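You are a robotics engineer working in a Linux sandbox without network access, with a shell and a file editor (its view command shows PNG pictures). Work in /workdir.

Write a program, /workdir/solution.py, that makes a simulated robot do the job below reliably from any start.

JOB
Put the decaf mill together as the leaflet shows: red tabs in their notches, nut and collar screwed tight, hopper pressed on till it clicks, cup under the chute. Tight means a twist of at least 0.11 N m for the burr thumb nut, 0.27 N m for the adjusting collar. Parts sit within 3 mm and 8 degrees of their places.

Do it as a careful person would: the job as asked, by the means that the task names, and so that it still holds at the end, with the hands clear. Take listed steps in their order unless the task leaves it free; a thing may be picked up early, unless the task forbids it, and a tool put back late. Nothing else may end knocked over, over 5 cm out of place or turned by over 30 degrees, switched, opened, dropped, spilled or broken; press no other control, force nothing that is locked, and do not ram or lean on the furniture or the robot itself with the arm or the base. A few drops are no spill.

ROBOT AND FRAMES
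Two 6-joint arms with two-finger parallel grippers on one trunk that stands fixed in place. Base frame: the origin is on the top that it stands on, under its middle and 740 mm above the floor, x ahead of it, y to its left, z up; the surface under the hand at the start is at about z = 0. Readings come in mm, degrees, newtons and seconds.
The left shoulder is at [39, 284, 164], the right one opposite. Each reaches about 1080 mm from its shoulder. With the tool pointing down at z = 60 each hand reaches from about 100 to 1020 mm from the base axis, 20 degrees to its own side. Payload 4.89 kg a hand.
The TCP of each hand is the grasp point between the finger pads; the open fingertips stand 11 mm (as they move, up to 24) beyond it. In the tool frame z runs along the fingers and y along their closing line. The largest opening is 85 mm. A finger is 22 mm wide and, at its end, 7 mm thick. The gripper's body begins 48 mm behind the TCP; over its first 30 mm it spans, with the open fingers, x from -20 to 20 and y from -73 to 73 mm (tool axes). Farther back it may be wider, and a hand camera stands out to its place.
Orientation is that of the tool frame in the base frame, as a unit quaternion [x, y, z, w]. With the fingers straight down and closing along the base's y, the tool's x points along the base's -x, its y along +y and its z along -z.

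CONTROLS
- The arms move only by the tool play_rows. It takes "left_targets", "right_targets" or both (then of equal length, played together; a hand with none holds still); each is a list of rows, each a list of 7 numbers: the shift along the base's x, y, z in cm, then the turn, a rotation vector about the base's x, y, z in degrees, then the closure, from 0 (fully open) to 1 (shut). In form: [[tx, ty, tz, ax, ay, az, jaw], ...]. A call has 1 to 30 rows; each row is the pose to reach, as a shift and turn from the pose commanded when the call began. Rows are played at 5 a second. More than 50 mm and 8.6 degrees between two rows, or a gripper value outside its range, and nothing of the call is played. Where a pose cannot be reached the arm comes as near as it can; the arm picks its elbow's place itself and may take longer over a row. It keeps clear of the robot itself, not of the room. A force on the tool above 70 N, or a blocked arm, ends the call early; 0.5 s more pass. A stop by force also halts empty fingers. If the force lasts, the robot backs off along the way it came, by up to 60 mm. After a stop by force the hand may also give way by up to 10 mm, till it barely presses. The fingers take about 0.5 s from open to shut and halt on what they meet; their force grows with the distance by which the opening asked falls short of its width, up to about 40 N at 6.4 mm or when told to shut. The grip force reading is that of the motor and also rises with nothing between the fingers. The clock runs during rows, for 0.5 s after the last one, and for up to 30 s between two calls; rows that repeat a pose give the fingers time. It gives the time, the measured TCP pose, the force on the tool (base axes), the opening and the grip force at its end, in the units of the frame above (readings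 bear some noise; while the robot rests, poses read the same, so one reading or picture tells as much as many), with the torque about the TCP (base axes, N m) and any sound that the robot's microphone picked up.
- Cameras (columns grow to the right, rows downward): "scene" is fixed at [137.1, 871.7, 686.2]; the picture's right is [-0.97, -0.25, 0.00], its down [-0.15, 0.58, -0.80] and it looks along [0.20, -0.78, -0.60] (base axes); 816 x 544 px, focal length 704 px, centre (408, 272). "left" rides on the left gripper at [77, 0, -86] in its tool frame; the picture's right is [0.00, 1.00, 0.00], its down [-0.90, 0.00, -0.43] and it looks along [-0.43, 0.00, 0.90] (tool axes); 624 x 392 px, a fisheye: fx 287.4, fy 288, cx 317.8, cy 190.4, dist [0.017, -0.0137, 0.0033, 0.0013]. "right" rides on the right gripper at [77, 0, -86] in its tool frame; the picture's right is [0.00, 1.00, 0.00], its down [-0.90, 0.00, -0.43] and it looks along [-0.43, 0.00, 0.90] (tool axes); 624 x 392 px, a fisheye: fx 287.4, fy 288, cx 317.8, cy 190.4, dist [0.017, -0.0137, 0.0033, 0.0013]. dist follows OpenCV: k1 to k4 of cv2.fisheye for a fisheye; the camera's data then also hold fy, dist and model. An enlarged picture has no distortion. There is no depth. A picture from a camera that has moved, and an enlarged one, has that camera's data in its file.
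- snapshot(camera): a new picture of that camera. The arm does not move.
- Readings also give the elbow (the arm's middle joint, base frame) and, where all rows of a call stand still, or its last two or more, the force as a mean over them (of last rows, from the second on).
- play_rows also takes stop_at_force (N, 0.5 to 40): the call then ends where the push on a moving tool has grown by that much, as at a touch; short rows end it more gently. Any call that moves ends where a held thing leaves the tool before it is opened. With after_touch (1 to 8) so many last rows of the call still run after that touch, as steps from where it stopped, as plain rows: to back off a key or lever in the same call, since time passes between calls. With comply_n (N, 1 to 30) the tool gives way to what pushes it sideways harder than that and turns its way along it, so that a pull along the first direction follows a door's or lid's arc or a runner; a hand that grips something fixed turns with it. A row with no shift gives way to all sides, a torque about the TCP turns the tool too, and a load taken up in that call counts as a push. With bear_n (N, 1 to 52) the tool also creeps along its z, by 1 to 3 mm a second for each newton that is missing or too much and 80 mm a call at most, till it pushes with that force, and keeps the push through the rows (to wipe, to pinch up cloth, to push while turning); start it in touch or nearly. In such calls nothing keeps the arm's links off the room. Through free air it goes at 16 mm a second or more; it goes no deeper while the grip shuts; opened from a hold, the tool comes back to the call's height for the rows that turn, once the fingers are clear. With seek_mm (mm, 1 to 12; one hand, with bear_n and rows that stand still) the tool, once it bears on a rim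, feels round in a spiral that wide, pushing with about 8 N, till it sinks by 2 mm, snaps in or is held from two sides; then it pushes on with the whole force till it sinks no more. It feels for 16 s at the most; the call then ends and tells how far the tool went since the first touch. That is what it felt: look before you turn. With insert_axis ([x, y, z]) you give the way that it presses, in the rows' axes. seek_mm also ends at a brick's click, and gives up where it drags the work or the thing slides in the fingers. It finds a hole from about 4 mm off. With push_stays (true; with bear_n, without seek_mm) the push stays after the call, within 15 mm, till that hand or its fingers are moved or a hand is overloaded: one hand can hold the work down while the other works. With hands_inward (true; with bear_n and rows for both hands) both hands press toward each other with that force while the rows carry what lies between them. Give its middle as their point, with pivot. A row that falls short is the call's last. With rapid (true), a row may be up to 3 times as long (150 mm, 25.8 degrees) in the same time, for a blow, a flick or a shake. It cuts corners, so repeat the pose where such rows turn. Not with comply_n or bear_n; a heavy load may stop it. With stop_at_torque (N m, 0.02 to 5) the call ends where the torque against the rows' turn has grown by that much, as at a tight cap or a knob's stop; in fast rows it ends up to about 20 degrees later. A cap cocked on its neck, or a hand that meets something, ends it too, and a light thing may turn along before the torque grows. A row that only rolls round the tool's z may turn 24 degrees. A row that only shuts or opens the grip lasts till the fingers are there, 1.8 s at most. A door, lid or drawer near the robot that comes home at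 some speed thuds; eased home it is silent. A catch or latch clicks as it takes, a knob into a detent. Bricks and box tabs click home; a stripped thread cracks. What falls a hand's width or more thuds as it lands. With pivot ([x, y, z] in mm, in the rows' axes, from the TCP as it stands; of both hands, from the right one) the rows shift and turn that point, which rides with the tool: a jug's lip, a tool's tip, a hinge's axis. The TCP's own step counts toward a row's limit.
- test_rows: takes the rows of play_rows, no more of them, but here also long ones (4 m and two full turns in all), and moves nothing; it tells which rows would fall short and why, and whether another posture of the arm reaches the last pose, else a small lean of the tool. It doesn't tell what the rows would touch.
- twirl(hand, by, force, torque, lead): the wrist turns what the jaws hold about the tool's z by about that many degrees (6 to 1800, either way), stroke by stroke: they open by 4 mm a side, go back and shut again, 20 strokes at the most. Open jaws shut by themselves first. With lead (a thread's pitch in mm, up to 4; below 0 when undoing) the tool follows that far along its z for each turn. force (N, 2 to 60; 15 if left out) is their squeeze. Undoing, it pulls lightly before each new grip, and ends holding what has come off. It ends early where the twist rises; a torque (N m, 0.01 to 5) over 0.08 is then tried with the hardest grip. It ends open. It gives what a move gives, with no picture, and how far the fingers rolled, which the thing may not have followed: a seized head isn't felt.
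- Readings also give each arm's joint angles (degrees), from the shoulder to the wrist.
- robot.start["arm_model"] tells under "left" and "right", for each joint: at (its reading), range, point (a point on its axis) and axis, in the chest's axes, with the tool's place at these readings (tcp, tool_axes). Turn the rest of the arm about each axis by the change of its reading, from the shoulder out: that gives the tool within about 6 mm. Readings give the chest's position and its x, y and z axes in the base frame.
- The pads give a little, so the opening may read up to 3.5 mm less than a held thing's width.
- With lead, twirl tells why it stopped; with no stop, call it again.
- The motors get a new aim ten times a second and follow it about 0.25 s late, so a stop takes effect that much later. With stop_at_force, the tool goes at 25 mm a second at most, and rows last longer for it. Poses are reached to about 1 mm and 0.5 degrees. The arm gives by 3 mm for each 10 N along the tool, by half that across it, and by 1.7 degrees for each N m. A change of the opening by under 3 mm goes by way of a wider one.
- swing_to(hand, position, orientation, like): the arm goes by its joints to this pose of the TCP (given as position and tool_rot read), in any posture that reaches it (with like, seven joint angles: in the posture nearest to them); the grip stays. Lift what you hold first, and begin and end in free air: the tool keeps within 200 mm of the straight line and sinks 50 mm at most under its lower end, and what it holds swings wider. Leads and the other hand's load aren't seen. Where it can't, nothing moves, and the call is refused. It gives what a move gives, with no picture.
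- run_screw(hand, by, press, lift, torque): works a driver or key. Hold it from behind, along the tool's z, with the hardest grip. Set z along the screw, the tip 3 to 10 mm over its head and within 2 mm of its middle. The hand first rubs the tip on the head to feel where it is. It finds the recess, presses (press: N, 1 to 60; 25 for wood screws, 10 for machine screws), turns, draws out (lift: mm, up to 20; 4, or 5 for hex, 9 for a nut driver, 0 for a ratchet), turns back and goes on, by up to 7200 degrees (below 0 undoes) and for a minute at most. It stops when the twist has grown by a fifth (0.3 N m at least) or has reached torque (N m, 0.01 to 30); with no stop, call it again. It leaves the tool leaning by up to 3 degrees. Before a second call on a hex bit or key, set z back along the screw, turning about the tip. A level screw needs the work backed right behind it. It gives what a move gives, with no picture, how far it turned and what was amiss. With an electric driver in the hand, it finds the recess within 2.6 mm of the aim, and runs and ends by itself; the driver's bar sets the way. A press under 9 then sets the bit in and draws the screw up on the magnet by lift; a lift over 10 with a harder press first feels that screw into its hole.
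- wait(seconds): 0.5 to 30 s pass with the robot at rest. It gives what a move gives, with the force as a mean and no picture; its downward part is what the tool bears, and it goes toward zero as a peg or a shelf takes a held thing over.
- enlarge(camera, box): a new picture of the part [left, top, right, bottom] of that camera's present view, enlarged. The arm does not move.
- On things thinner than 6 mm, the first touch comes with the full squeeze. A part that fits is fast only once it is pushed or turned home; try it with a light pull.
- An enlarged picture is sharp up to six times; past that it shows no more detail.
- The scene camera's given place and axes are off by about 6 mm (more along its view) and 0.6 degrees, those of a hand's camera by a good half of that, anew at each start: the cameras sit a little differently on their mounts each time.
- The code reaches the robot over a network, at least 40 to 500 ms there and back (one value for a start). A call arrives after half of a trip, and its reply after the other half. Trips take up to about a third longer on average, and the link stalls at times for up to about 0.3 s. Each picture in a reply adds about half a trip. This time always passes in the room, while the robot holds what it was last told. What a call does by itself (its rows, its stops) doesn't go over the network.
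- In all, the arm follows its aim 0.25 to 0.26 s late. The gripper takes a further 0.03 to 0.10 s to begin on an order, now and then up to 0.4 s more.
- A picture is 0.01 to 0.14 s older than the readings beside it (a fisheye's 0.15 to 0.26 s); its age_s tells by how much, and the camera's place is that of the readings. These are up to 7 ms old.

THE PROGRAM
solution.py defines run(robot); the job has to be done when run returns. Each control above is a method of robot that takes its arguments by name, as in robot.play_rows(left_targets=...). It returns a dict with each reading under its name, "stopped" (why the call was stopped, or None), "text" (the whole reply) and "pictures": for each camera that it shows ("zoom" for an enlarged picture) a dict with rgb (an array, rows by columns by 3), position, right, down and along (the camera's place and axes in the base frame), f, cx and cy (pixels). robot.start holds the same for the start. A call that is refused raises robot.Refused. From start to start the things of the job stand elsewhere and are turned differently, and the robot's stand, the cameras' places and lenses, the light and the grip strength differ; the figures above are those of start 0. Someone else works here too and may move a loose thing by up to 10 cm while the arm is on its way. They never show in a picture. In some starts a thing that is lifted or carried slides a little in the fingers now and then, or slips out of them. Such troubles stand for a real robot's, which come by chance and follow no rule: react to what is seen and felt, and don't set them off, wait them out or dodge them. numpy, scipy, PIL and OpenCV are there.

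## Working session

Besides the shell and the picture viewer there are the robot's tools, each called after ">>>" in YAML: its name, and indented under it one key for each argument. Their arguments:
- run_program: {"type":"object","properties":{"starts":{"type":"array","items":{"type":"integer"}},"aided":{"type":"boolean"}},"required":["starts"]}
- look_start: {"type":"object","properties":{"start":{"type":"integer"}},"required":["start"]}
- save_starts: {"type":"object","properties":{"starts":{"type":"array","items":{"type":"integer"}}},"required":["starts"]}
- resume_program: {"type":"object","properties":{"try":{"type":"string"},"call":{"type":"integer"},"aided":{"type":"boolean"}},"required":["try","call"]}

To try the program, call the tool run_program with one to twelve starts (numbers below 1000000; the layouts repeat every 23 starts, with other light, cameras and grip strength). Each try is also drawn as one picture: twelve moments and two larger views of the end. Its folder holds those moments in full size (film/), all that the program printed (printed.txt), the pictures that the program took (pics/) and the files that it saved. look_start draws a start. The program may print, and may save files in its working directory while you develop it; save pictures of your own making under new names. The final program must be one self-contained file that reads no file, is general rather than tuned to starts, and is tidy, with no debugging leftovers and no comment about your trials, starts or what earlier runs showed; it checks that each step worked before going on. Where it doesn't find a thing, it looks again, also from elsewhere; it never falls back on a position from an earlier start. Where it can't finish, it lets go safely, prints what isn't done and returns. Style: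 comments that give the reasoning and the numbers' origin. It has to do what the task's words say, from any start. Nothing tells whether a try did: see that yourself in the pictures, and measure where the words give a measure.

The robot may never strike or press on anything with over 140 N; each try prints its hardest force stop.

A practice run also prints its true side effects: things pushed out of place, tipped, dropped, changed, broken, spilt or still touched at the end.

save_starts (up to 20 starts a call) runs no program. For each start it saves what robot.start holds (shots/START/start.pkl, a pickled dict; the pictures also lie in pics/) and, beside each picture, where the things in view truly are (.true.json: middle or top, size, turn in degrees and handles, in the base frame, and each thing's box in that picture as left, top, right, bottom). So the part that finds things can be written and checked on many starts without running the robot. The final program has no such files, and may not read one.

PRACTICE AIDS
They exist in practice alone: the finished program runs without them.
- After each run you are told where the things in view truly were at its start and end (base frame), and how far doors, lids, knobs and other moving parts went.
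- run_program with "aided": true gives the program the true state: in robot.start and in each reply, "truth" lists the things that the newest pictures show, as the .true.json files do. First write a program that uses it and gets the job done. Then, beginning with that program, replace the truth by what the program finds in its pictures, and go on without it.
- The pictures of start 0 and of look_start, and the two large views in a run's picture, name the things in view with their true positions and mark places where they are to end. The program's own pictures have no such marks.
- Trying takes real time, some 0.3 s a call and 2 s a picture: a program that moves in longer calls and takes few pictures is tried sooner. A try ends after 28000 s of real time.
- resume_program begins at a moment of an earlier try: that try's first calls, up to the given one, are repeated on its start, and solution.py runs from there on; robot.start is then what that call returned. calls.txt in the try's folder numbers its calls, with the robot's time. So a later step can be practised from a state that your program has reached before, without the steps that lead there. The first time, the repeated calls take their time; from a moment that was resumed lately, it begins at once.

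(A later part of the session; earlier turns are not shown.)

```bash
cd /workdir && cat src/3_* src/3b*; cat dev/trace.py dev/sl.sh dev/tl.py dev/sub.py dev/build.sh
```

```text
# ---------------------------------------------------------------------------------------------
# Seeing: the edges of a shape are laid over enlarged pictures and moved till they match.
# ---------------------------------------------------------------------------------------------

def camera_pose(data):
    axes = np.column_stack([data["right"], data["down"], data["along"]])
    return Pose(data["position"], Rotation.from_matrix(axes).as_matrix())


class Picture:
    """An enlarged picture of a hand camera: a plain pinhole view."""

    def __init__(self, data, hand, mounts, tool, gap):
        self.hand, self.mounts, self.tool, self.gap = hand, mounts, tool, gap
        self.stated = camera_pose(data)
        self.f = data["f"]
        self.centre = np.array([data["cx"], data["cy"]]) - 0.5  # array indices count pixel middles
        self.rgb = np.asarray(data["rgb"])[..., :3]
        self.size = np.array(self.rgb.shape[1::-1])
        self.open = np.ones(self.rgb.shape[:2], np.uint8)  # 0 where known things block the view
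        self._slopes, self.fields = (None, None), {}

    def blank(self, points):
        """Leave out of searches the part of the picture that these points span."""
        pixels, depth = self.project(points)
        if np.any(depth > 20):
            cv2.fillConvexPoly(self.open, cv2.convexHull(np.clip(pixels[depth > 20], -9000, 9000).astype(np.int32)), 0)
            self.fields = {}

    @property
    def eye(self):
        return self.stated @ self.mounts[self.hand]

    def project(self, points):
        """Pixels and depths of points of the base frame."""
        q = self.eye.inverse()(points)
        depth = np.maximum(q[..., 2], 1.0)
        return self.centre + self.f * q[..., :2] / depth[..., None], depth

    def shows(self, points, margin=4):
        pixels, depth = self.project(points)
        inside = (depth > 30) & np.all((pixels > margin) & (pixels < self.size - margin), axis=-1)
        local = self.tool.inverse()
        return inside & ~hidden_by(finger_boxes(self.gap), local(points), local(self.eye.p))

    def colours(self, points):
        return sample(self.rgb, self.project(points)[0]).astype(float)

    def slopes(self, sigma):
        """Gradients (x and y of each colour), scaled so that a clean edge reads as its step.

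        They are of the logarithm, so that edges count alike on black and on white parts and in
        any light; the 25 added keeps the grain of the darkest pixels from counting."""
        soft = cv2.GaussianBlur(np.log(self.rgb.astype(np.float32) + 25), (0, 0), sigma)
        return [cv2.Sobel(soft, -1, 1 - k, k, scale=np.hypot(sigma, 1.0) * np.sqrt(2 * np.pi) / 8) for k in (0, 1)]

    def contrast(self, pixels, normals, blur):
        """How strong an edge runs square to `normals` at `pixels`; slanting ones count less."""
        sigma = 2 ** (round(2 * np.log2(max(blur, 1.0))) / 2)
        if self._slopes[0] != sigma:  # they are large: keep one set, as integers
            self._slopes = sigma, [(4096 * slope).astype(np.int16) for slope in self.slopes(sigma)]
        gx, gy = (sample(slope, pixels) / np.float32(4096) for slope in self._slopes[1])
        nx, ny = (normals[..., k, None].astype(np.float32) for k in (0, 1))
        across = np.sqrt(np.mean((gx * nx + gy * ny) ** 2, axis=-1))
        along = np.sqrt(np.mean((gy * nx - gx * ny) ** 2, axis=-1))
        return np.maximum(across - 0.7 * along, 0)


def sample(image, pixels):
    flat = np.asarray(pixels, np.float32).reshape(-1, 2)
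    rows = np.resize(flat, (-(-len(flat) // 512) or 1, 512, 2))  # remap wants a 2-D map
    values = cv2.remap(image, rows, None, cv2.INTER_LINEAR, borderMode=cv2.BORDER_REPLICATE)
    return values.reshape(-1, *image.shape[2:])[:len(flat)].reshape(np.shape(pixels)[:-1] + image.shape[2:])


def hidden_by(boxes, points, eye):
    """Which points have one of the boxes (low corner, high corner) between them and the eye."""
    hidden = np.zeros(np.shape(points)[:-1], bool)
    rays = eye - points
    rays = np.where(np.abs(rays) < 1e-6, 1e-6, rays)
    for low, high in boxes:
        a, b = (low - points) / rays, (high - points) / rays
        enter, leave = np.minimum(a, b).max(axis=-1), np.maximum(a, b).min(axis=-1)
        hidden |= (leave > np.maximum(enter, 0)) & (enter < 1)
    return hidden


def visible_edges(picture, shape, pose, covers=()):
    """The shape's edge points that the picture shows: places, pixel normals, edge numbers."""
    eye = picture.eye.p
    points, tangents, numbers = shape.edges(pose.inverse()(eye))
    points, tangents = pose(points), tangents @ pose.R.T
    keep = picture.shows(points)
    for cover, place in covers:
        keep &= ~cover.hides(place.inverse()(points), place.inverse()(eye))
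    points, tangents = points[keep], tangents[keep]
    along = unit(picture.project(points + 0.1 * tangents)[0] - picture.project(points)[0])
    return points, along[:, ::-1] * [1, -1], numbers[keep]


FAINT = 0.06  # an edge of this contrast (6 % in brightness) counts half


class Match:
    """For each visible edge point of a shape, the three best picture edges within `reach` mm."""

    def __init__(self, picture, shape, pose, reach, covers=()):
        self.picture, self.sure = picture, False
        points, self.normals, self.numbers = visible_edges(picture, shape, pose, covers)
        self.local = pose.inverse()(points)
        self.pixels, depth = picture.project(points)
        self.grain = float(np.mean(depth)) / picture.f if len(depth) else 1.0  # mm a pixel
        span = max(reach / self.grain, 2.5)
        steps = np.linspace(-span, span, 21)
        across = self.normals[:, None]
        strength = np.zeros((0, len(steps)))
        if len(points):
            strength = picture.contrast(self.pixels[:, None] + steps[:, None] * across, across, span / 7)
        before, here, after = strength[:, :-2], strength[:, 1:-1], strength[:, 2:]
        peaks = np.where((here > before) & (here >= after), here, 0)
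        between = 0.5 * (after - before) / np.maximum(2 * here - before - after, 1e-6)
        places = steps[1:-1] + np.clip(between, -1, 1) * (steps[1] - steps[0])
        best = np.argsort(-peaks, axis=1)[:, :3]
        peaks = np.take_along_axis(peaks, best, 1)
        self.offsets = np.take_along_axis(places, best, 1)
        self.trust = peaks ** 2 / (peaks ** 2 + FAINT ** 2) * np.sqrt(peaks / (peaks[:, :1] + 1e-6))

    def misfit(self, pose, slack):
        """Each point's way (mm) to its likeliest edge, the weight of that, and how it moves."""
        points = pose(self.local)
        pixels, depth = self.picture.project(points)
        moved = np.sum((pixels - self.pixels) * self.normals, axis=1)
        gaps = (self.offsets - moved[:, None]) * self.grain
        width = np.inf if self.sure else max(slack, 0.8 * self.grain)
        weights = self.trust * np.exp(-0.5 * (gaps / width) ** 2)
        rows, best = np.arange(len(gaps)), weights.argmax(axis=1)
        outward = np.sum((pixels - self.picture.centre) * self.normals, axis=1) / self.picture.f
        slope = np.column_stack([self.normals, -outward]) @ self.picture.eye.R.T
        slope *= (self.grain * self.picture.f / depth)[:, None]
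        return gaps[rows, best], weights[rows, best], points, slope

    def settled(self, pose):
        """Keep only the edges that `pose` matches, and hold to them however the pose changes."""
        gaps, weights, points, _ = self.misfit(pose, 0.2)
        self.pixels, self.sure = self.picture.project(points)[0], True
        self.offsets, self.trust = gaps[:, None] / self.grain, weights[:, None]
        return self


class Fit:
    """A fitted pose, and the share of the shape's edges that the pictures bear out."""

    def __init__(self, pose, matches):
        self.pose, self.matches = pose, matches
        shares = np.concatenate([m.misfit(pose, 0.25)[1] for m in matches])
        self.support = float(shares.sum() / (len(shares) + 5))
        self.merit = float(np.sum(shares - 0.2))  # to rank poses by: 0.2 is what chance gives


def improve(matches, pose, prior, spread, slack, with_mount=False):
    """One Gauss-Newton step. `spread` is how far the pose may be off `prior` beforehand: mm along
    its own x, y, z, then degrees about them. With `with_mount` the camera's mount is fitted too;
    the task says that it is off by some 3 mm, more along the view, and 0.35 degrees."""
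    mounts, hand = matches[0].picture.mounts, matches[0].picture.hand
    stiffness = 1 / np.array([*spread, 2.5, 2.5, 6, 0.35, 0.35, 0.35], float) ** 2
    off = [(pose.p - prior.p) @ pose.R, turn_of(prior.R.T @ pose.R), mounts[hand].p, turn_of(mounts[hand].R)]
    normal, pull = np.diag(stiffness), -stiffness * np.concatenate(off)
    for match in matches:
        gaps, weights, points, slope = match.misfit(pose, slack)
        rows = np.hstack([sign * way @ frame.R for frame, sign in ((pose, 1), (match.picture.eye, -with_mount))
                          for way in (slope, np.radians(np.cross(points - frame.p, slope)))])
        # Neighbouring points err alike: a picture is worth about 60 independent ones.
        weights = weights * min(1, 60 / max(len(gaps), 1)) / max(slack, match.grain) ** 2
        normal += rows.T @ (rows * weights[:, None])
        pull += rows.T @ (gaps * weights)
    step = np.linalg.solve(normal, pull)
    if with_mount:
        mounts[hand] = mounts[hand] @ Pose(step[6:9], turn(step[9:]))
    return pose @ Pose(step[:3], turn(step[3:6]))


def fit(pictures, shape, pose, spread, reaches=(2.4, 1.2, 0.6), covers=(), prior=None):
    """Robust least squares from `pose`, searching ever nearer to the edges."""
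    prior = prior or pose
    for reach in reaches:
        matches = [Match(p, shape, pose, reach, covers) for p in pictures]
        for slack in reach * np.array([0.6, 0.5, 0.4, 0.3, 0.3]):
            pose = improve(matches, pose, prior, spread, slack)
    return Fit(pose, matches)


NO_EDGE = np.array([128, 128, 0], np.float32)  # fields are kept as bytes: 127 times the value, plus this


def edge_field(picture, blur):
    """Edge directions as doubled-angle vectors of length 0 to 1, spread over `blur` pixels, and
    a third layer that is 0 where the view is blocked. Clutter cancels out in such a field."""
    level = int(round(2 * np.log2(max(blur, 1.5))))
    if 0 not in picture.fields:
        gx, gy = picture.slopes(1.4)
        strength = np.mean(gx * gx + gy * gy, axis=-1, keepdims=True) + FAINT ** 2
        sharp = np.dstack([np.mean(gx * gx - gy * gy, axis=-1), np.mean(2 * gx * gy, axis=-1)]) / strength
        picture.fields[0] = sharp.astype(np.float16)
    if level not in picture.fields:
        sigma, open_ = 2 ** (level / 2), picture.open[..., None].astype(np.float32)
        field = cv2.GaussianBlur(picture.fields[0] * open_, (0, 0), sigma) * np.float32(np.hypot(1, sigma / 1.5))
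        field /= np.sqrt(0.5 + np.sum(field ** 2, axis=-1, keepdims=True))
        picture.fields[level] = np.round(127 * np.dstack([field * open_, open_]) + NO_EDGE).astype(np.uint8)
    return picture.fields[level]


def scan(pictures, shape, R, places, slack):
    """How well (-1 to 1) the pictures bear out the shape, turned by R, at each of many places."""
    total, seen = np.zeros((2, len(places)))
    tiles = (places[:, :2] - places[:, :2].min(axis=0)) // 170 @ [1, 100]
    for picture in pictures:
        eye = picture.eye
        pixels, depths = picture.project(places + R[:, 2] * shape.height / 2)
        spare = 0.7 * shape.span * picture.f / depths[:, None]
        in_view = np.all((pixels > -spare) & (pixels < picture.size + spare), axis=1) & (depths > 60)
        for tile in np.unique(tiles[in_view]):  # within a tile the shape looks much the same
            here = np.flatnonzero(in_view & (tiles == tile))
            pose = eye.inverse() @ Pose(places[here].mean(axis=0), R)  # in the camera's frame
            points, tangents, _ = shape.edges(pose.inverse().p, 72)
            if len(points) < 8:
                continue
            points, tangents = pose(points), tangents @ pose.R.T
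            tx, ty = unit(tangents[:, :2] * points[:, 2:] - points[:, :2] * tangents[:, 2:]).T
            shifts = (eye.inverse()(places[here]) - pose.p).astype(np.float32)
            x, y, z = (shifts[:, k, None] + points[:, k].astype(np.float32) for k in range(3))
            scale, centre = np.float32(picture.f) / np.maximum(z, 30), picture.centre.astype(np.float32)
            field = edge_field(picture, slack * picture.f / np.median(depths[in_view]))
            read = cv2.remap(field, x * scale + centre[0], y * scale + centre[1], cv2.INTER_LINEAR,
                             borderValue=NO_EDGE.tolist())
            weights = np.zeros((len(points), 3, 2), np.float32)
            weights[:, 0, 0], weights[:, 1, 0], weights[:, 2, 1] = ty * ty - tx * tx, -2 * tx * ty, 1
            sums = read.reshape(len(here), -1).astype(np.float32) @ weights.reshape(-1, 2) - NO_EDGE @ weights.sum(axis=0)
            sums /= 127 * len(points)
            total[here] += sums[:, 0]
            seen[here] += sums[:, 1]
    return total / (seen + 0.4)  # what is hardly in view cannot score high


def grid(middle, reach, step):
    """Places on a level grid, up to `reach` (one number, or one for x and one for y) from the middle."""
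    xs, ys = (step * np.arange(-(r // step), r // step + 1) for r in np.broadcast_to(reach, 2))
    return np.array([(x, y, 0) for x in xs for y in ys], float) + middle


def directions(tilts, apart):
    """Unit vectors at these angles from the vertical, some `apart` degrees from each other."""
    return [axis for tilt in np.radians(tilts)
            for axis in circle(np.sin(tilt), np.cos(tilt), max(round(360 * np.sin(tilt) / apart), 1))]


def spun(yaws):
    return [Pose(R=turn(yaw * Z)) for yaw in yaws]


def best_places(pictures, shape, stances, places, slack, count=1, apart=20, bonus=None):
    """Scores and poses of the best matches of a shape, put in each stance (a pose) at each place.

    They are `apart` in mm, a right angle between the axes counting as 40 mm; `bonus` adds to a score."""
    scores, poses = [], []
    for stance in stances:
        edges = scan(pictures, shape, stance.R, places + stance.p, slack)
        top = np.argsort(-edges)[:len(places) // 30 + 5]
        scores.append(edges[top] + (bonus(stance.R, places[top] + stance.p) if bonus else 0))
        poses += [(stance, place) for place in places[top]]
    scores, found = np.concatenate(scores), []
    marks = np.array([(*place[:2], *(28 * stance.axis)) for stance, place in poses])
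    while len(found) < count and scores.max() > -1:
        k = scores.argmax()
        found.append((float(scores[k]), poses[k][0].shifted(poses[k][1])))
        scores[np.linalg.norm(marks - marks[k], axis=1) < apart] = -1
    return found


def pin_down(pictures, shape, pose, spread=(2, 2, 2, 5, 5, 0.01), covers=()):
    """From a match that is some 2 mm and 7 degrees off to a close fit."""
    middle = pose(Z * shape.height / 2)
    stances = [pose.turned(pose.R @ swing(Z, axis) @ pose.R.T, middle) for axis in directions((0, 3.5, 7), 3.6)]
    cube = np.vstack([grid(z * Z, 2.1, 1) for z in (-1.5, 0, 1.5)])
    return fit(pictures, shape, best_places(pictures, shape, stances, cube, 0.65)[0][1], spread, covers=covers)


def tone(rgb):
    """Lightness and warmth (red against blue), as logarithms: a camera's cast only shifts them."""
    logs = np.log(np.asarray(rgb, np.float32) + 25)
    return np.stack([logs.mean(axis=-1), logs[..., 0] - logs[..., 2]], axis=-1)



import pickle,os,json,glob,sys,time,functools,traceback
np.set_printoptions(precision=1,suppress=True,linewidth=200)
SHORT={'decaf mill':'mill','grounds sweeper':'sweeper','cone burr':'cone','burr thumb nut':'nut','ring burr':'ring','adjusting collar':'collar','hopper seal':'seal','small hopper':'hopper','small hopper lid':'lid','grounds cup':'cup','mill leaflet':'leaflet','mill parts board':'b1','mill fittings board':'b2'}
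TR=dict(n=0,depth=0,truth={},stack=[],keep=[],clock=0,job=None)
LOG=open('log.txt','w')
def log(*a): print(f"{TR['n']:4d} {TR['clock']:6.1f} "+'  '*TR['depth']+' '.join(map(str,a)),file=LOG,flush=True)
def flat(o):
    if isinstance(o,Pose): return ('P',o.p,o.R)
    if isinstance(o,Block): return ('B',flat(o.local),o.half,o.round)
    if isinstance(o,Grasp): return ('G',flat(vars(o)))
    if isinstance(o,dict): return {k:flat(v) for k,v in o.items() if k!='rgb'}
    if isinstance(o,list): return [flat(v) for v in o]
    if isinstance(o,tuple): return ('T',[flat(v) for v in o])
    return o
def unflat(o):
    if isinstance(o,tuple):
        if o[0]=='P': return Pose(o[1],o[2])
        if o[0]=='T': return tuple(unflat(v) for v in o[1])
        if o[0]=='G': g=Grasp.__new__(Grasp); vars(g).update(unflat(o[1])); return g
        b=Block.__new__(Block); b.local,b.half,b.round=unflat(o[1]),o[2],o[3]; return b
    if isinstance(o,dict): return {k:unflat(v) for k,v in o.items()}
    if isinstance(o,list): return [unflat(v) for v in o]
    return o
class Tracing:
    def __init__(s,robot): s.r,s.start,s.Refused=robot,robot.start,robot.Refused; s.seen(robot.start)
    def seen(s,r):
        TR['clock']=r.get('clock',TR['clock'])
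        for t in r.get('truth') or []:
            if t['name'] in SHORT:
                n=SHORT[t['name']]; o=TR['truth'].get(n); j=TR['job']
                if o and j and norm(np.subtract(o['centre'],t['centre']))>5 and not (n==TR.get('part') and j.handled): log('!! MOVED',n,o['centre'],'->',t['centre'],'since',o['n'])
                TR['truth'][n]=dict(t,n=TR['n'])
    def __getattr__(s,k):
        f=getattr(s.r,k)
        def g(**a):
            try: r=f(**a)
            except s.Refused as e: log('!! REFUSED',k,e); raise
            TR['n']+=1; s.seen(r)
            if k!='enlarge':
                h='left' if 'left_targets' in a or a.get('hand')=='left' else 'right' if k!='wait' else (TR['job'].hand or 'right')
                rows=a.get(h+'_targets',[]); opt={x:y for x,y in a.items() if 'targets' not in x and x not in('hand','insert_axis')}
                ex=[l for l in r['text'].split('\n') if not l.startswith(('left_','right_','chest','clock','truth','stopped','pictures','The ')) and l.strip() and 'joints allow' not in l]
                log('.',k[:5],h[0],len(rows),opt or '','p',np.array(r[h+'_position']),'F',np.array(r[h+'_force']),'gap',r[h+'_finger_gap'],'STOP '+r['stopped'] if r['stopped'] else '',' | '.join(ex)[:260])
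            return r
        return g
def versus(name,pose):
    t=TR['truth'].get(name)
    s=f'{name} foot {pose.p} tilt {angle(pose.axis,Z):.1f}'
    if name=='mill':
        s=f'mill {pose.p} head {heading(pose.R[:,0]):.1f}'
        return s+(f" err {(pose([34,0,0])-t['centre'])[:2]} dyaw {wrap(heading(pose.R[:,0])-t['yaw']+90):.1f}" if t else '')
    if t: s+=f" err {pose(PARTS[name].middle)-t['centre']} truetilt {t['tilt']} age {TR['n']-t['n']}"+(f" dyaw {wrap(heading(pose.R[:,1])-t['yaw'],180):.1f}" if name=='ring' else '')
    return s
def traced(cls,name,after=None):
    f=getattr(cls,name)
    @functools.wraps(f)
    def g(self,*a,**k):
        log('>',name,*[x for x in a if isinstance(x,(str,int,float,bool,np.integer))]); TR['depth']+=1; TR['stack'].append(name); t=time.process_time()
        try:
            r=f(self,*a,**k)
            if after: log('=',after(self,r,*a),f'[{time.process_time()-t:.1f}s]')
            return r
        except Trouble as e: log('!! Trouble',e); raise
        finally: TR['depth']-=1; TR['stack'].pop()
    setattr(cls,name,g)
_fit=fit
def fit(pictures,shape,*a,**k):
    r=_fit(pictures,shape,*a,**k); TR.setdefault('fits',[]).append((r.support,r.pose)); return r
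def fits():
    s=' '.join(f'{x:.2f}' for x,_ in TR.get('fits',[])[-6:]); TR['fits']=[]; return 'sup '+s
_enlarge=Rig.enlarge
def enlarge(self,hand,box):
    p=_enlarge(self,hand,box); j=TR['job']
    TR['keep'].append(dict(n=TR['n'],why='/'.join(TR['stack']),part=TR.get('part'),jpg=cv2.imencode('.jpg',p.rgb[:,:,::-1],[1,96])[1],hand=hand,stated=flat(p.stated),f=p.f,centre=p.centre,mounts=flat(p.mounts),tool=flat(p.tool),gap=p.gap,
        joints={h:self.joints(h) for h in HANDS},held=flat(self.held[hand]),mill=flat(j.scene.mill),at=flat(j.scene.at),fitted=list(j.scene.fitted),truth=dict(TR['truth'])))
    log('. zoom',hand[0],len(TR['keep'])-1); return p
Rig.enlarge=enlarge
def held_text(j):
    n,h=j.rig.held[j.hand]; return f'held {h.p} axis {h.axis*100} | '+versus(n,j.rig.tool(j.hand)@h)
traced(Scene,'seek')
traced(Job,'holds',lambda j,r:r)
traced(Job,'goes_in',lambda j,r,n:f'{r} foot {j.foot()}')
traced(Scene,'survey',lambda s,r,*a:'\n'.join([versus('mill',s.mill)+f' boards {len(s.boards)} chances {[p.p for p in r]}']+[' '*24+versus(n,p) for n,p in s.at.items()]))
traced(Scene,'calibrate',lambda s,r,h:f'mount {s.rig.mounts[h].p} {turn_of(s.rig.mounts[h].R)*10}/10 '+versus('mill',s.mill)+' '+fits())
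traced(Scene,'examine',lambda s,r,h,n:versus(n,s.at[n])+' '+fits())
traced(Scene,'confirm',lambda s,r,h,n,p:versus(n,s.at[n])+' '+fits())
traced(Scene,'look_at_mill',lambda s,r,h:versus('mill',s.mill)+' '+fits())
traced(Scene,'inspect',lambda s,r,h,n:f'{r} '+' '.join(f'{x:.2f}:{(s.place_of(n).inverse()@p).p}/{angle(p.axis,Z):.1f}' for x,p in TR['fits'][-1:])+fits()[:0]+' true '+versus(n,s.place_of(n)))
traced(Scene,'find_on_mill',lambda s,r,n:(versus(n,s.at[n]) if r else 'none')+' '+fits())
traced(Job,'choose_grasp',lambda j,g,*a:f'{g.hand} local {g.local.p} lean {angle(g.local.axis,-Z):.0f} merit {g.merit:.1f}')
traced(Job,'take',lambda j,r,n:held_text(j)+f' misjudged {j.misjudged}')
traced(Job,'look_in_hand',lambda j,r:held_text(j)+' '+fits())
traced(Job,'lower',lambda j,r,*a:f'{r} foot {j.foot()}')
traced(Job,'press',lambda j,r,*a:f'foot {j.foot()}')
traced(Job,'drive_home',lambda j,r,*a:f'foot {j.foot()} {j.rig.sounds}')
traced(Job,'serve',lambda j,r,*a:f'foot {j.foot()}')
for _n in('lift','let_go','set_down','set_in','recover'): traced(Job,_n)
for _n in('make_way','withdraw'): traced(Rig,_n)
_mount=Job.mount
def mount(self,name):
    TR['part']=name; tag=f"{name}{TR['n']}"
    if 'rig' in vars(self) and TR['n']:
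        pickle.dump(flat(dict(job={k:v for k,v in vars(self).items() if k not in('rig','scene')},scene={k:v for k,v in vars(self.scene).items() if k!='rig'},
            rig={k:v for k,v in vars(self.rig).items() if k not in('robot','now','random')},n=TR['n'],truth=TR['truth'])),open(f'cp_{tag}.pkl','wb'))
    log('=====',tag); return _mount(self,name)
Job.mount=mount
RESUME=None
def run(robot):
    robot=Tracing(robot)
    if RESUME:
        d=unflat(pickle.load(open(RESUME,'rb'))); job=Job.__new__(Job); vars(job).update(d['job']); rig=job.rig=Rig.__new__(Rig); vars(rig).update(d['rig'])
        rig.robot,rig.now,rig.random=robot,robot.start,np.random.default_rng(0); sc=job.scene=Scene.__new__(Scene); vars(sc).update(d['scene']); sc.rig=rig; TR['n']=d['n']; TR['truth']={**d['truth'],**TR['truth']}
    else: job=Job(robot)
    TR['job']=job
    try: job.run()
    except BaseException: log(traceback.format_exc()); raise
    finally: pickle.dump(TR['keep'],open('keep.pkl','wb')); log('END')
#!/bin/bash
# sl.sh run from_pattern nlines [all]
f=/workdir/runs/$1/log.txt
if [ -z "$4" ]; then sed -n "/$2/,\$p" $f | grep -v 'make_way\|\. play.*gap [0-9.]* *$\|\. zoom\|> choose_grasp\|> press\|> goes_in\|> holds\|> confirm\|> look_\|> lift' | sed 's/; the commanded pose.*//; s/stopped in row/row/; s/ truetilt/ tt/; s/ age 0//' | cut -c1-${W:-200} | head -$3
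else sed -n "/$2/,\$p" $f | grep -v make_way | sed 's/; the commanded pose.*//; s/stopped in row/row/' | cut -c1-${W:-220} | head -$3; fi
import sys,glob,json,pickle,time,os,gc
for f in sorted(glob.glob('/workdir/src/[1-7]*.py')): exec(compile(open(f).read(),f,'exec'))
np.set_printoptions(precision=2,suppress=True,linewidth=190)
_t=open('/workdir/dev/trace.py').read(); exec(_t[_t.index('def flat'):_t.index('class Tracing')])
_l=open('/workdir/dev/lib.py').read(); exec(_l[_l.index('def draw'):_l.index('def solve_dims')])
class K:
    def __init__(s,d,i): vars(s).update(d); s.i=i; s.mill=unflat(s.mill); s.at=unflat(s.at); s.held=unflat(s.held); s._p=None
    @property
    def pic(s):
        if s._p is None:
            st=unflat(s.stated); s._p=Picture(dict(rgb=cv2.imdecode(s.jpg,1)[:,:,::-1].copy(),position=st.p,right=st.R[:,0],down=st.R[:,1],along=st.R[:,2],f=s.f,cx=s.centre[0]+.5,cy=s.centre[1]+.5),s.hand,unflat(s.mounts),unflat(s.tool),s.gap)
        return s._p
def load(run): return [K(d,i) for i,d in enumerate(pickle.load(open(f'/workdir/runs/{run}/keep.pkl','rb')))]
def label(im,t): cv2.putText(im,t,(3,14),0,.5,(255,255,0),1); return im
class FakeRobot:
    start=pickle.load(open('/workdir/shots/14/start.pkl','rb'))
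def sub(path,*pairs):
    s=open(path).read()
    for a,b in pairs:
        assert s.count(a)==1,(path,a,s.count(a))
        s=s.replace(a,b)
    open(path,'w').write(s)
def between(path,a,b):
    s=open(path).read(); i=s.index(a); return s[i:s.index(b,i)] if b else s[i:]
#!/bin/bash
cd /workdir; for f in src/[1-7]*.py "$@"; do cat $f; done > solution.py; python3 -m py_compile solution.py
```

View /workdir/start0/pics/000_scene.png

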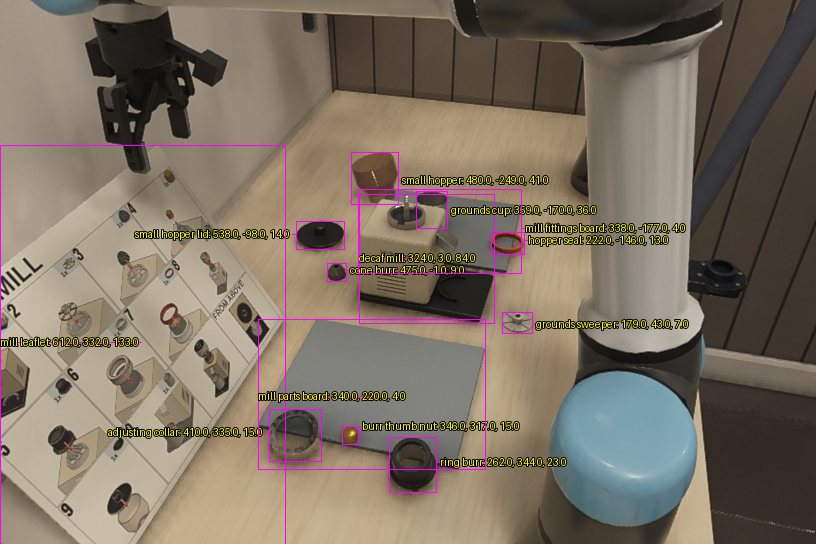

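```bash
cd /workdir && ls runs | tail -20; ls runs/026_start3; W=210 dev/sl.sh 026_start3 '===== hopper' 110
```

```text
022_start21
022_start29
022_start35
022_start40
023_start14
023_start20
024_start0
024_start10
024_start14
026_start0
026_start1
026_start11
026_start2
026_start22
026_start3
026_start4
026_start5
026_start6
026_start7
026_start8
calls.txt
cp_collar178.pkl
cp_cone71.pkl
cp_cup418.pkl
cp_cup444.pkl
cp_cup474.pkl
cp_cup502.pkl
cp_cup532.pkl
cp_cup563.pkl
cp_hopper250.pkl
cp_hopper259.pkl
cp_lid303.pkl
cp_lid339.pkl
cp_lid365.pkl
cp_lid394.pkl
cp_nut106.pkl
cp_ring142.pkl
cp_seal216.pkl
film
film.png
keep.pkl
log.txt
pics
printed.txt
solution.py
 250  727.1 ===== hopper250
 250  727.1 > take hopper
 250  727.1     = right local [ 0.   0.  62.9] lean 0 merit 2.0 [0.4s]
 250  727.1   > examine right hopper
 254  736.6     = hopper foot [ 436.2 -298.4    8. ] tilt 0.0 err [ 1.2  0.6 -0. ] tt 0 sup 0.30 0.23 0.16 0.17 [2.5s]
 254  736.6     = right local [ 0.   0.  62.9] lean 0 merit 7.0 [0.3s]
 256  745.4   !! MOVED hopper [435.0, -299.0, 44.0] -> [386.0, -277.0, 44.0] since 255
 257  745.4     !! Trouble the small hopper is not where it was
 257  745.4   !! Trouble the small hopper is not where it was
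 257  745.4 > recover
 258  747.8   . wait r 0 {'seconds': 1.0} p [ 436.2 -299.4  123.9] F [ 0.4 -0.1  1.2] gap 84.9  
 258  747.8   > let_go
 259  748.8 ===== hopper259
 259  748.8 > seek hopper False False
 259  748.8   > survey hopper False
 271  761.3     = mill [341.1 -27.8   0. ] head -177.6 err [-0.9  0.8] dyaw -0.6 boards 2 chances [array([ 386., -276.,    8.]), array([379.5,   8.5,   6.5]), array([368., -62.,   8.])]
                        lid foot [ 266.  -362.    -0.5] tilt 0.0 err [-1.  -2.  -8.2] tt 13
                        cup foot [ 154.  -186.    -1.6] tilt 0.0 err [-1.  -1.  -2.1] tt 0
                        hopper foot [ 386. -276.    8.] tilt 0.0 err [0. 1. 0.] tt 0 [16.8s]
 271  761.3   > examine right hopper
 275  787.0     = hopper foot [ 387.5 -276.4    8. ] tilt 0.0 err [1.5 0.6 0. ] tt 0 sup 0.55 0.49 0.30 0.17 0.18 0.18 [2.3s]
 275  787.0 > take hopper
 275  787.0     = right local [ 0.   0.  62.9] lean 0 merit 1.4 [0.2s]
 275  787.0   > examine right hopper
 279  794.7     = hopper foot [ 387.4 -276.     8. ] tilt 0.0 err [1.4 1.  0. ] tt 0 sup 0.26 0.17 0.16 0.16 [2.7s]
 279  794.7     = right local [ 0.   0.  62.9] lean 0 merit 6.4 [0.3s]
 282  805.0     = hopper foot [ 387.3 -276.2    8. ] tilt 0.0 err [ 1.3  0.8 -0. ] tt 0 sup 0.34 0.29 [0.2s]
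 288  813.5   = held [-0.1 -0.  63.8] axis [  -0.1    0.  -100. ] | hopper foot [ 387.  -276.3    8. ] tilt 0.3 err [-0.8  0.8  0. ] tt 0 misjudged [ 0.5  0.  -0.8] [4.1s]
 290  817.4 > set_in hopper
 294  822.9     = mill [342.3 -28.3   0. ] head -177.9 err [0.4 0.5] dyaw -0.9 sup 0.36 0.32 0.23 0.27 0.54 0.62 [0.7s]
 296  826.1     = held [-1.3  0.7 63.6] axis [   0.6   -0.9 -100. ] | hopper foot [342.3 -27.9 195. ] tilt 0.6 err [ 1.2  0.8 -1. ] tt 0 sup 0.35 0.36 0.24 0.20 [0.5s]
 296  826.1   > lower hopper 105
 299  834.6         . play_ r 19 {'bear_n': 7} p [342.3 -28.2 220. ] F [ 2.8 -3.2  6.9] gap 78.8  heard: snap
 299  834.6         = foot [ -0.6  -1.2 156.4] [0.0s]
 299  834.6       = True foot [ -0.6  -1.2 156.4] [0.0s]
 299  834.6     = True foot [ -0.6  -1.2 156.4] [0.0s]
 299  834.6 > drive_home hopper
 299  834.6   = foot [ -0.6  -1.2 156.4] ['snap'] [0.0s]
 299  834.6 > let_go
 301  838.8 > inspect right hopper
 303  840.5   = True 0.29:[-0.8 -0.8  0.2]/0.9 true hopper foot [342.3 -28.3 156. ] tilt 0.0 err [ 0.3  0.7 -0. ] tt 0 [0.5s]
 303  840.5 ===== lid303
 303  840.5 > take lid
 303  840.5     = left local [ 0.   0.  36.7] lean 0 merit -2.0 [1.3s]
 303  840.5   > examine left lid
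 308  854.7     = lid foot [ 267.4 -357.1    7.5] tilt 12.2 err [ 0.4  0.1 -0.5] tt 13 sup 0.63 0.32 0.38 0.20 [2.3s]
 308  854.7     = left local [ 0.   0.  36.7] lean 0 merit 3.0 [0.3s]
 313  866.7     = lid foot [ 267.2 -357.     7.5] tilt 12.2 err [ 0.2  0.2 -0.5] tt 13 sup 0.76 0.60 [0.2s]
 319  873.9   = held [ 0.3  0.  36.6] axis [  -0.2    0.  -100. ] | lid foot [ 267.  -357.     7.5] tilt 12.3 err [-0.   0.1 -0.5] tt 13 misjudged [ 0.3  0.  -0.5] [5.0s]
 321  878.1 > set_in lid
 324  881.9     = mill [341.7 -27.7  -0. ] head -178.4 err [-0.3  1.4] dyaw -0.4 sup 0.69 0.69 0.63 0.50 0.40 0.47 [0.9s]
 326  885.4     = held [-0.1  0.5 36.3] axis [  -0.2    0.1 -100. ] | lid foot [340.  -29.2 254. ] tilt 0.1 err [ 1.  -0.2  0.3] tt 0 sup 0.70 0.70 0.52 0.70 [0.6s]
 326  885.4   > lower lid 210
 331  895.2         = foot [ -0.1  -0.1 221.3] [0.0s]
 331  895.2       = True foot [ -0.1  -0.1 221.3] [0.0s]
 331  895.2     = True foot [ -0.1  -0.1 221.3] [0.0s]
 331  895.2 > drive_home lid
 332  897.6     = foot [ -0.2   0.  221.3] [0.0s]
 333  900.0     = foot [ -0.3   0.1 221.3] [0.0s]
 334  902.5     = foot [ -0.3   0.2 221.3] [0.0s]
 334  902.5   = foot [ -0.3   0.2 221.3] [] [0.0s]
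 334  902.5 > let_go
 336  906.0   !! Trouble the left hand was held up on its way (out of reach)
 336  906.0 > recover
 337  907.8   . wait l 0 {'seconds': 1.0} p [341.  -26.6 281.3] F [ 0.3  0.1 -0.1] gap 30.5  
 337  907.8   > let_go
 339  910.0 ===== lid339
 339  910.0 > seek lid True True
 339  910.0   > find_on_mill lid
 344  922.3     = lid foot [342.6 -27.3 221.9] tilt 0.0 err [0.6 0.7 0.1] tt 0 sup 0.74 0.50 0.37 0.74 0.43 0.16 [4.9s]
 344  922.3 > take lid
 344  922.3     = right local [ 0.   0.  36.7] lean 0 merit 0.5 [0.5s]
 344  922.3   > examine right lid
 348  934.1     = lid foot [342.5 -27.2 221.8] tilt 0.0 err [0.5 0.8 0. ] tt 0 sup 0.73 0.71 0.48 0.44 [2.7s]
 348  934.1     = right local [ 0.   0.  36.7] lean 0 merit 5.5 [0.3s]
 351  939.7     = lid foot [342.4 -27.2 221.9] tilt 0.0 err [0.4 0.8 0.1] tt 0 sup 0.75 0.72 [0.2s]
 357  946.7   = held [ 0.2  0.  35.7] axis [   0.4    0.  -100. ] | lid foot [342.5 -27.3 221.9] tilt 0.1 err [0.5 0.7 0.1] tt 0 misjudged [ 0.4  0.  -0.6] [4.2s]
 357  946.7 > drive_home lid
 358  950.1     = foot [ -0.8  -0.4 221.9] [0.0s]
 359  952.5     = foot [ -0.8  -0.6 221.9] [0.0s]
 360  954.9     = foot [ -0.9  -0.6 221.9] [0.0s]
 360  954.9   = foot [ -0.9  -0.6 221.9] [] [0.0s]
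 360  954.9 > let_go
 362  958.4   !! Trouble the right hand was held up on its way (out of reach)
 362  958.4 > recover
 363  960.3   . wait r 0 {'seconds': 1.0} p [342.3 -28.5 282.9] F [-0.4 -1.1 -0.6] gap 30.6  
 363  960.3   > let_go
 365  962.5 ===== lid365
 365  962.5 > seek lid True True
 365  962.5   > find_on_mill lid
 370  970.7     = lid foot [342.8 -27.4 221.7] tilt 0.0 err [ 0.8  0.6 -0.1] tt 0 sup 0.64 0.49 0.37 0.64 0.36 0.22 [3.4s]
 370  970.7 > take lid
 370  970.7     = right local [ 0.   0.  36.7] lean 0 merit -0.0 [0.4s]
 370  970.7   > examine right lid
 374  981.6     = lid foot [342.7 -27.3 222.1] tilt 0.0 err [0.7 0.7 0.4] tt 0 sup 0.75 0.75 0.53 0.42 [1.8s]
 374  981.6     = right local [ 0.   0.  36.7] lean 0 merit 5.0 [0.2s]
 377  989.0     = lid foot [342.6 -27.2 222. ] tilt 0.0 err [0.6 0.8 0.2] tt 0 sup 0.75 0.72 [0.2s]
 386  999.2   = held [-0.1  0.  36.9] axis [   0.3   -0.  -100. ] | lid foot [342.1 -27.5 222. ] tilt 0.4 err [-0.8  0.5  0.2] tt 0 misjudged [-0. -0.  0.] [3.3s]
 386  999.2 > drive_home lid
 387 1002.6     = foot [ -0.6   0.1 221.7] [0.0s]
 388 1005.0     = foot [ -0.7  -0.  221.7] [0.0s]
 389 1007.4     = foot [ -0.8  -0.  221.6] [0.0s]
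 389 1007.4   = foot [ -0.8  -0.  221.6] [] [0.0s]
 389 1007.4 > let_go
 391 1011.0   !! Trouble the right hand was held up on its way (out of reach)
 391 1011.0 > recover
 392 1012.8   . wait r 0 {'seconds': 1.0} p [343.4 -28.1 282.5] F [-0.8  0.   0.2] gap 30.4  
 392 1012.8   > let_go
 394 1015.0 ===== lid394
 394 1015.0 > seek lid True True
```

```bash
cd /workdir && grep -n "heard" runs/026_*/log.txt | cut -c1-230
```

```text
runs/026_start0/log.txt:530: 264  721.0         . play_ r 20 {'bear_n': 7} p [358.6   2.8 221. ] F [-3.9 -2.3  6.6] gap 80.0  heard: snap
runs/026_start1/log.txt:585: 288  782.4         . play_ r 19 {'bear_n': 7} p [302.4 -52.2 219.4] F [ 1.4 -1.2  7. ] gap 80.1  heard: snap
runs/026_start11/log.txt:296: 149  308.7     . play_ r 1  p [226.4 313.9 166. ] F [ 0.   0.  -0.7] gap 26.6  heard: thud
runs/026_start22/log.txt:534: 264  692.0         . play_ l 20 {'bear_n': 7} p [379.9  46.4 219.8] F [-1.9  1.5  7. ] gap 77.5  heard: snap
runs/026_start3/log.txt:594: 299  834.6         . play_ r 19 {'bear_n': 7} p [342.3 -28.2 220. ] F [ 2.8 -3.2  6.9] gap 78.8  heard: snap
runs/026_start3/log.txt:834: 411 1053.1   . play_ r 1  p [343.8 -27.2 259. ] F [-0.7 -0.7  0. ] gap 22.1  heard: pop
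runs/026_start3/log.txt:839: 413 1056.6     . play_ r 8 {'bear_n': 12} p [343.1 -28.3 258.7] F [-3.4 -6.8 13.2] gap 22.1  heard: snap
runs/026_start4/log.txt:566: 273  729.8         . play_ r 19 {'bear_n': 7} p [497.4 -13.6 219.3] F [6.5 2.5 6.2] gap 79.4  heard: snap
runs/026_start5/log.txt:589: 287  779.3         . play_ r 20 {'bear_n': 7} p [373.8   9.9 219.8] F [-0.4  5.   8.8] gap 79.8  heard: snap
runs/026_start5/log.txt:651: 316  827.3         . play_ r 15 {'bear_n': 7} p [373.4   8.7 258. ] F [0.5 2.1 1.8] gap 21.5  heard: pop
runs/026_start6/log.txt:1261: 601 1575.6     . play_ r 1  p [211.  301.2 166.4] F [-0.6 -1.4  0.7] gap 26.5  head pan, tilt: [-1.4, 68.8] | heard: thud
runs/026_start8/log.txt:548: 268  808.3         . play_ r 20 {'bear_n': 7} p [275.3  12.  225.8] F [-5.1 -1.1  6.2] gap 77.0  heard: snap
runs/026_start8/log.txt:623: 300  877.3   . play_ l 1  p [273.7  10.7 209.1] F [-0.4 -0.6  0.2] gap 85.0  heard: pop
runs/026_start8/log.txt:666: 322  926.5   . play_ r 1  p [273.7  10.8 220.9] F [-6.9  0.4  4. ] gap 77.0  heard: snap
runs/026_start8/log.txt:721: 346  985.0   . play_ l 1  p [274.1  11.1 221. ] F [ 0.1  0.6 -0.1] gap 80.1  heard: pop
runs/026_start8/log.txt:726: 348  988.7     . play_ l 8 {'bear_n': 12} p [274.1  11.  221. ] F [-2.3  2.4 12. ] gap 80.1  heard: snap
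runs/026_start8/log.txt:1029: 495 1299.8   . play_ r 1  p [275.7  11.1 258.6] F [-1.1 -1.2  1.2] gap 21.6  heard: pop
runs/026_start8/log.txt:1034: 497 1303.6     . play_ r 8 {'bear_n': 12} p [274.9  10.7 258.3] F [-5.  -2.   9.9] gap 21.6  heard: snap
runs/026_start8/log.txt:1131: 546 1425.5   . play_ r 20  p [ 284.3 -134.4  325.1] F [0.6 0.2 0.1] gap 0.0 STOP stopped in row 13 (right hand): the held thing left the tool; the commanded pose is now the measured one heard: thud, t
```

```bash
cd /workdir && W=190 dev/sl.sh 026_start4 '> lower hopper' 75 all
```

```text
 271  722.9   > lower hopper 30
 272  725.3     . play_ r 6 {'stop_at_force': 8} p [495.5 -14.8 233.7] F [-0.9  0.  -0.5] gap 79.4  
 272  725.3     > goes_in hopper
 272  725.3       > press 7 19
 273  729.8         . play_ r 19 {'bear_n': 7} p [497.4 -13.6 219.3] F [6.5 2.5 6.2] gap 79.4  heard: snap
 273  729.8         = foot [  3.    1.  155.9] [0.0s]
 273  729.8       = True foot [  3.    1.  155.9] [0.0s]
 273  729.8     = True foot [  3.    1.  155.9] [0.0s]
 273  729.8 > drive_home hopper
 273  729.8   = foot [  3.    1.  155.9] ['snap'] [0.0s]
 273  729.8 > let_go
 274  731.7   . play_ r 1  p [497.9 -13.6 219.2] F [ 1.  -0.2  0.1] gap 85.2  
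 275  733.8   . play_ r 7  p [495.3 -15.3 269. ] F [0.2 0.2 0.1] gap 85.2  
 275  733.8 > inspect right hopper
 276  735.1   . play_ r 3  p [481.5 -25.5 293.7] F [ 0.2  0.5 -0.2] gap 85.2  
 277  735.1   . zoom r 79
 277  735.1   = True 0.17:[-1.9  0.3  0.5]/0.2 true hopper foot [496.3 -15.  156. ] tilt 0.0 err [-0.7 -1.   0. ] truetilt 0 age 0 [0.3s]
 277  735.1 ===== lid277
 277  735.1 > take lid
 277  735.1   > choose_grasp lid
 277  735.1     = left local [ 0.   0.  36.7] lean 0 merit -2.0 [1.0s]
 277  735.1   > examine left lid
 278  740.5       . play_ r 15  p [ 120.7 -230.5  627.9] F [-0.4 -0.2 -0.4] gap 85.2  
 279  744.1     . play_ l 14  p [ 279.  -284.8  130.1] F [-0.9  0.9  0.4] gap 82.5  
 280  744.1     . zoom l 80
 281  747.6     . play_ l 12  p [ 320.9 -348.5  146.7] F [-0.9 -0.2 -0.2] gap 82.5  
 282  747.6     . zoom l 81
 282  747.6     = lid foot [ 293.5 -355.7    0. ] tilt 0.0 err [ 0.5  0.3 -0.7] truetilt 0 age 0 sup 0.64 0.43 0.41 0.30 [2.7s]
 282  747.6   > choose_grasp lid left
 282  747.6     = left local [ 0.   0.  36.7] lean 0 merit 3.0 [0.3s]
 283  751.4   . play_ l 1  p [ 321.1 -348.5  146.6] F [ 0.6  0.1 -0.1] gap 34.7  
 284  755.2   . play_ l 15  p [ 293.3 -355.   132.7] F [-0.1  0.3 -0.8] gap 33.7  
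 285  758.4   . play_ l 4 {'stop_at_force': 6} p [ 293.8 -355.7   69.4] F [ 0.2  0.2 -0.4] gap 34.3  
 285  758.4   > confirm left lid
 286  758.4     . zoom l 82
 286  758.4     = lid foot [ 293.3 -355.7    0. ] tilt 0.0 err [ 0.3  0.3 -0.7] truetilt 0 age 0 sup 0.76 0.67 [0.2s]
 287  759.9   . play_ l 2  p [ 293.3 -356.2   53.8] F [-0.9  0.2 -0.2] gap 34.0  
 288  761.5   . play_ l 5 {'stop_at_force': 5} p [ 293.3 -355.3   36.7] F [ 0.4 -0.2 -0.7] gap 34.0  
 289  762.5   . play_ l 1  p [ 293.3 -355.3   36.9] F [-0.2  0.2  0.1] gap 21.7  
 290  762.5   . zoom l 83
 290  762.5   = held [-0.4 -0.  36.9] axis [   0.1   -0.  -100. ] | lid foot [ 293.4 -355.7   -0. ] tilt 0.2 err [-0.6  0.4 -0.8] truetilt 0 age 0 misjudged [-0.6 -0.   0.8] [4.9s]
 290  762.5 > lift
 291  764.6   . play_ l 2  p [ 293.3 -355.4   48.9] F [ 0.4 -0.5 -0.2] gap 21.7  
 292  766.5   . play_ l 6  p [ 294.5 -354.4  150. ] F [ 0.2  0.  -0.1] gap 21.7  
 292  766.5 > set_in lid
 293  770.5   . play_ l 16  p [538.9 -49.8 303.3] F [-0.5  0.4 -1.4] gap 21.7  
 293  770.5   > look_at_mill left
 294  770.5     . zoom l 84
 295  770.5     . zoom l 85
 295  770.5     = mill [496.7 -14.2  -0. ] head 6.8 err [-0.6 -0.2] dyaw -0.2 sup 0.68 0.69 0.40 0.69 0.38 0.44 [0.8s]
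 296  773.2   . play_ l 4  p [496.6 -13.3 290.1] F [-0.7  0.6  0.5] gap 21.7  
 296  773.2   > look_in_hand
 297  773.2     . zoom l 86
 297  773.2     = held [-0.1  0.4 37.1] axis [   0.7   -0.4 -100. ] | lid foot [497. -13. 253.] tilt 0.6 err [-0.1  1.  -0.7] truetilt 0 age 0 sup 0.73 0.73 0.73 0.73 [0.4s]
 297  773.2   > lower lid 15
 298  775.6     . play_ l 5 {'stop_at_force': 8} p [495.9 -15.7 268.6] F [-0.4  0.6 -0.2] gap 21.7  
 299  776.5     . play_ l 1  p [496.4 -14.3 269.4] F [ 0.5 -0.3 -0.9] gap 21.7  
 299  776.5     > goes_in lid
 299  776.5       > press 7 16
 300  780.4         . play_ l 16 {'bear_n': 7} p [496.7 -14.  258.2] F [-1.   0.6  7.5] gap 21.7  
 300  780.4         = foot [  0.    0.7 221.1] [0.0s]
 300  780.4       = True foot [  0.    0.7 221.1] [0.0s]
 300  780.4     = True foot [  0.    0.7 221.1] [0.0s]
 300  780.4 > drive_home lid
 300  780.4   > press 12
 301  782.6     . play_ l 8 {'bear_n': 12} p [496.7 -14.  258.2] F [-1.6  1.8 11.8] gap 21.7  
 301  782.6     = foot [  0.1   0.6 221.1] [0.0s]
 301  782.6   > press 18
 302  784.9     . play_ l 8 {'bear_n': 18} p [496.7 -14.  258.2] F [-3.2  2.  16.8] gap 21.7  
 302  784.9     = foot [  0.2   0.6 221.1] [0.0s]
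 302  784.9   > press 25
 303  787.2     . play_ l 8 {'bear_n': 25} p [497.  -14.  255.3] F [-1.8 -0.1 24.6] gap 21.7  
 303  787.2     = foot [  0.6   0.4 218.2] [0.0s]
 303  787.2   = foot [  0.6   0.4 218.2] [] [0.0s]
 303  787.2 > let_go
```

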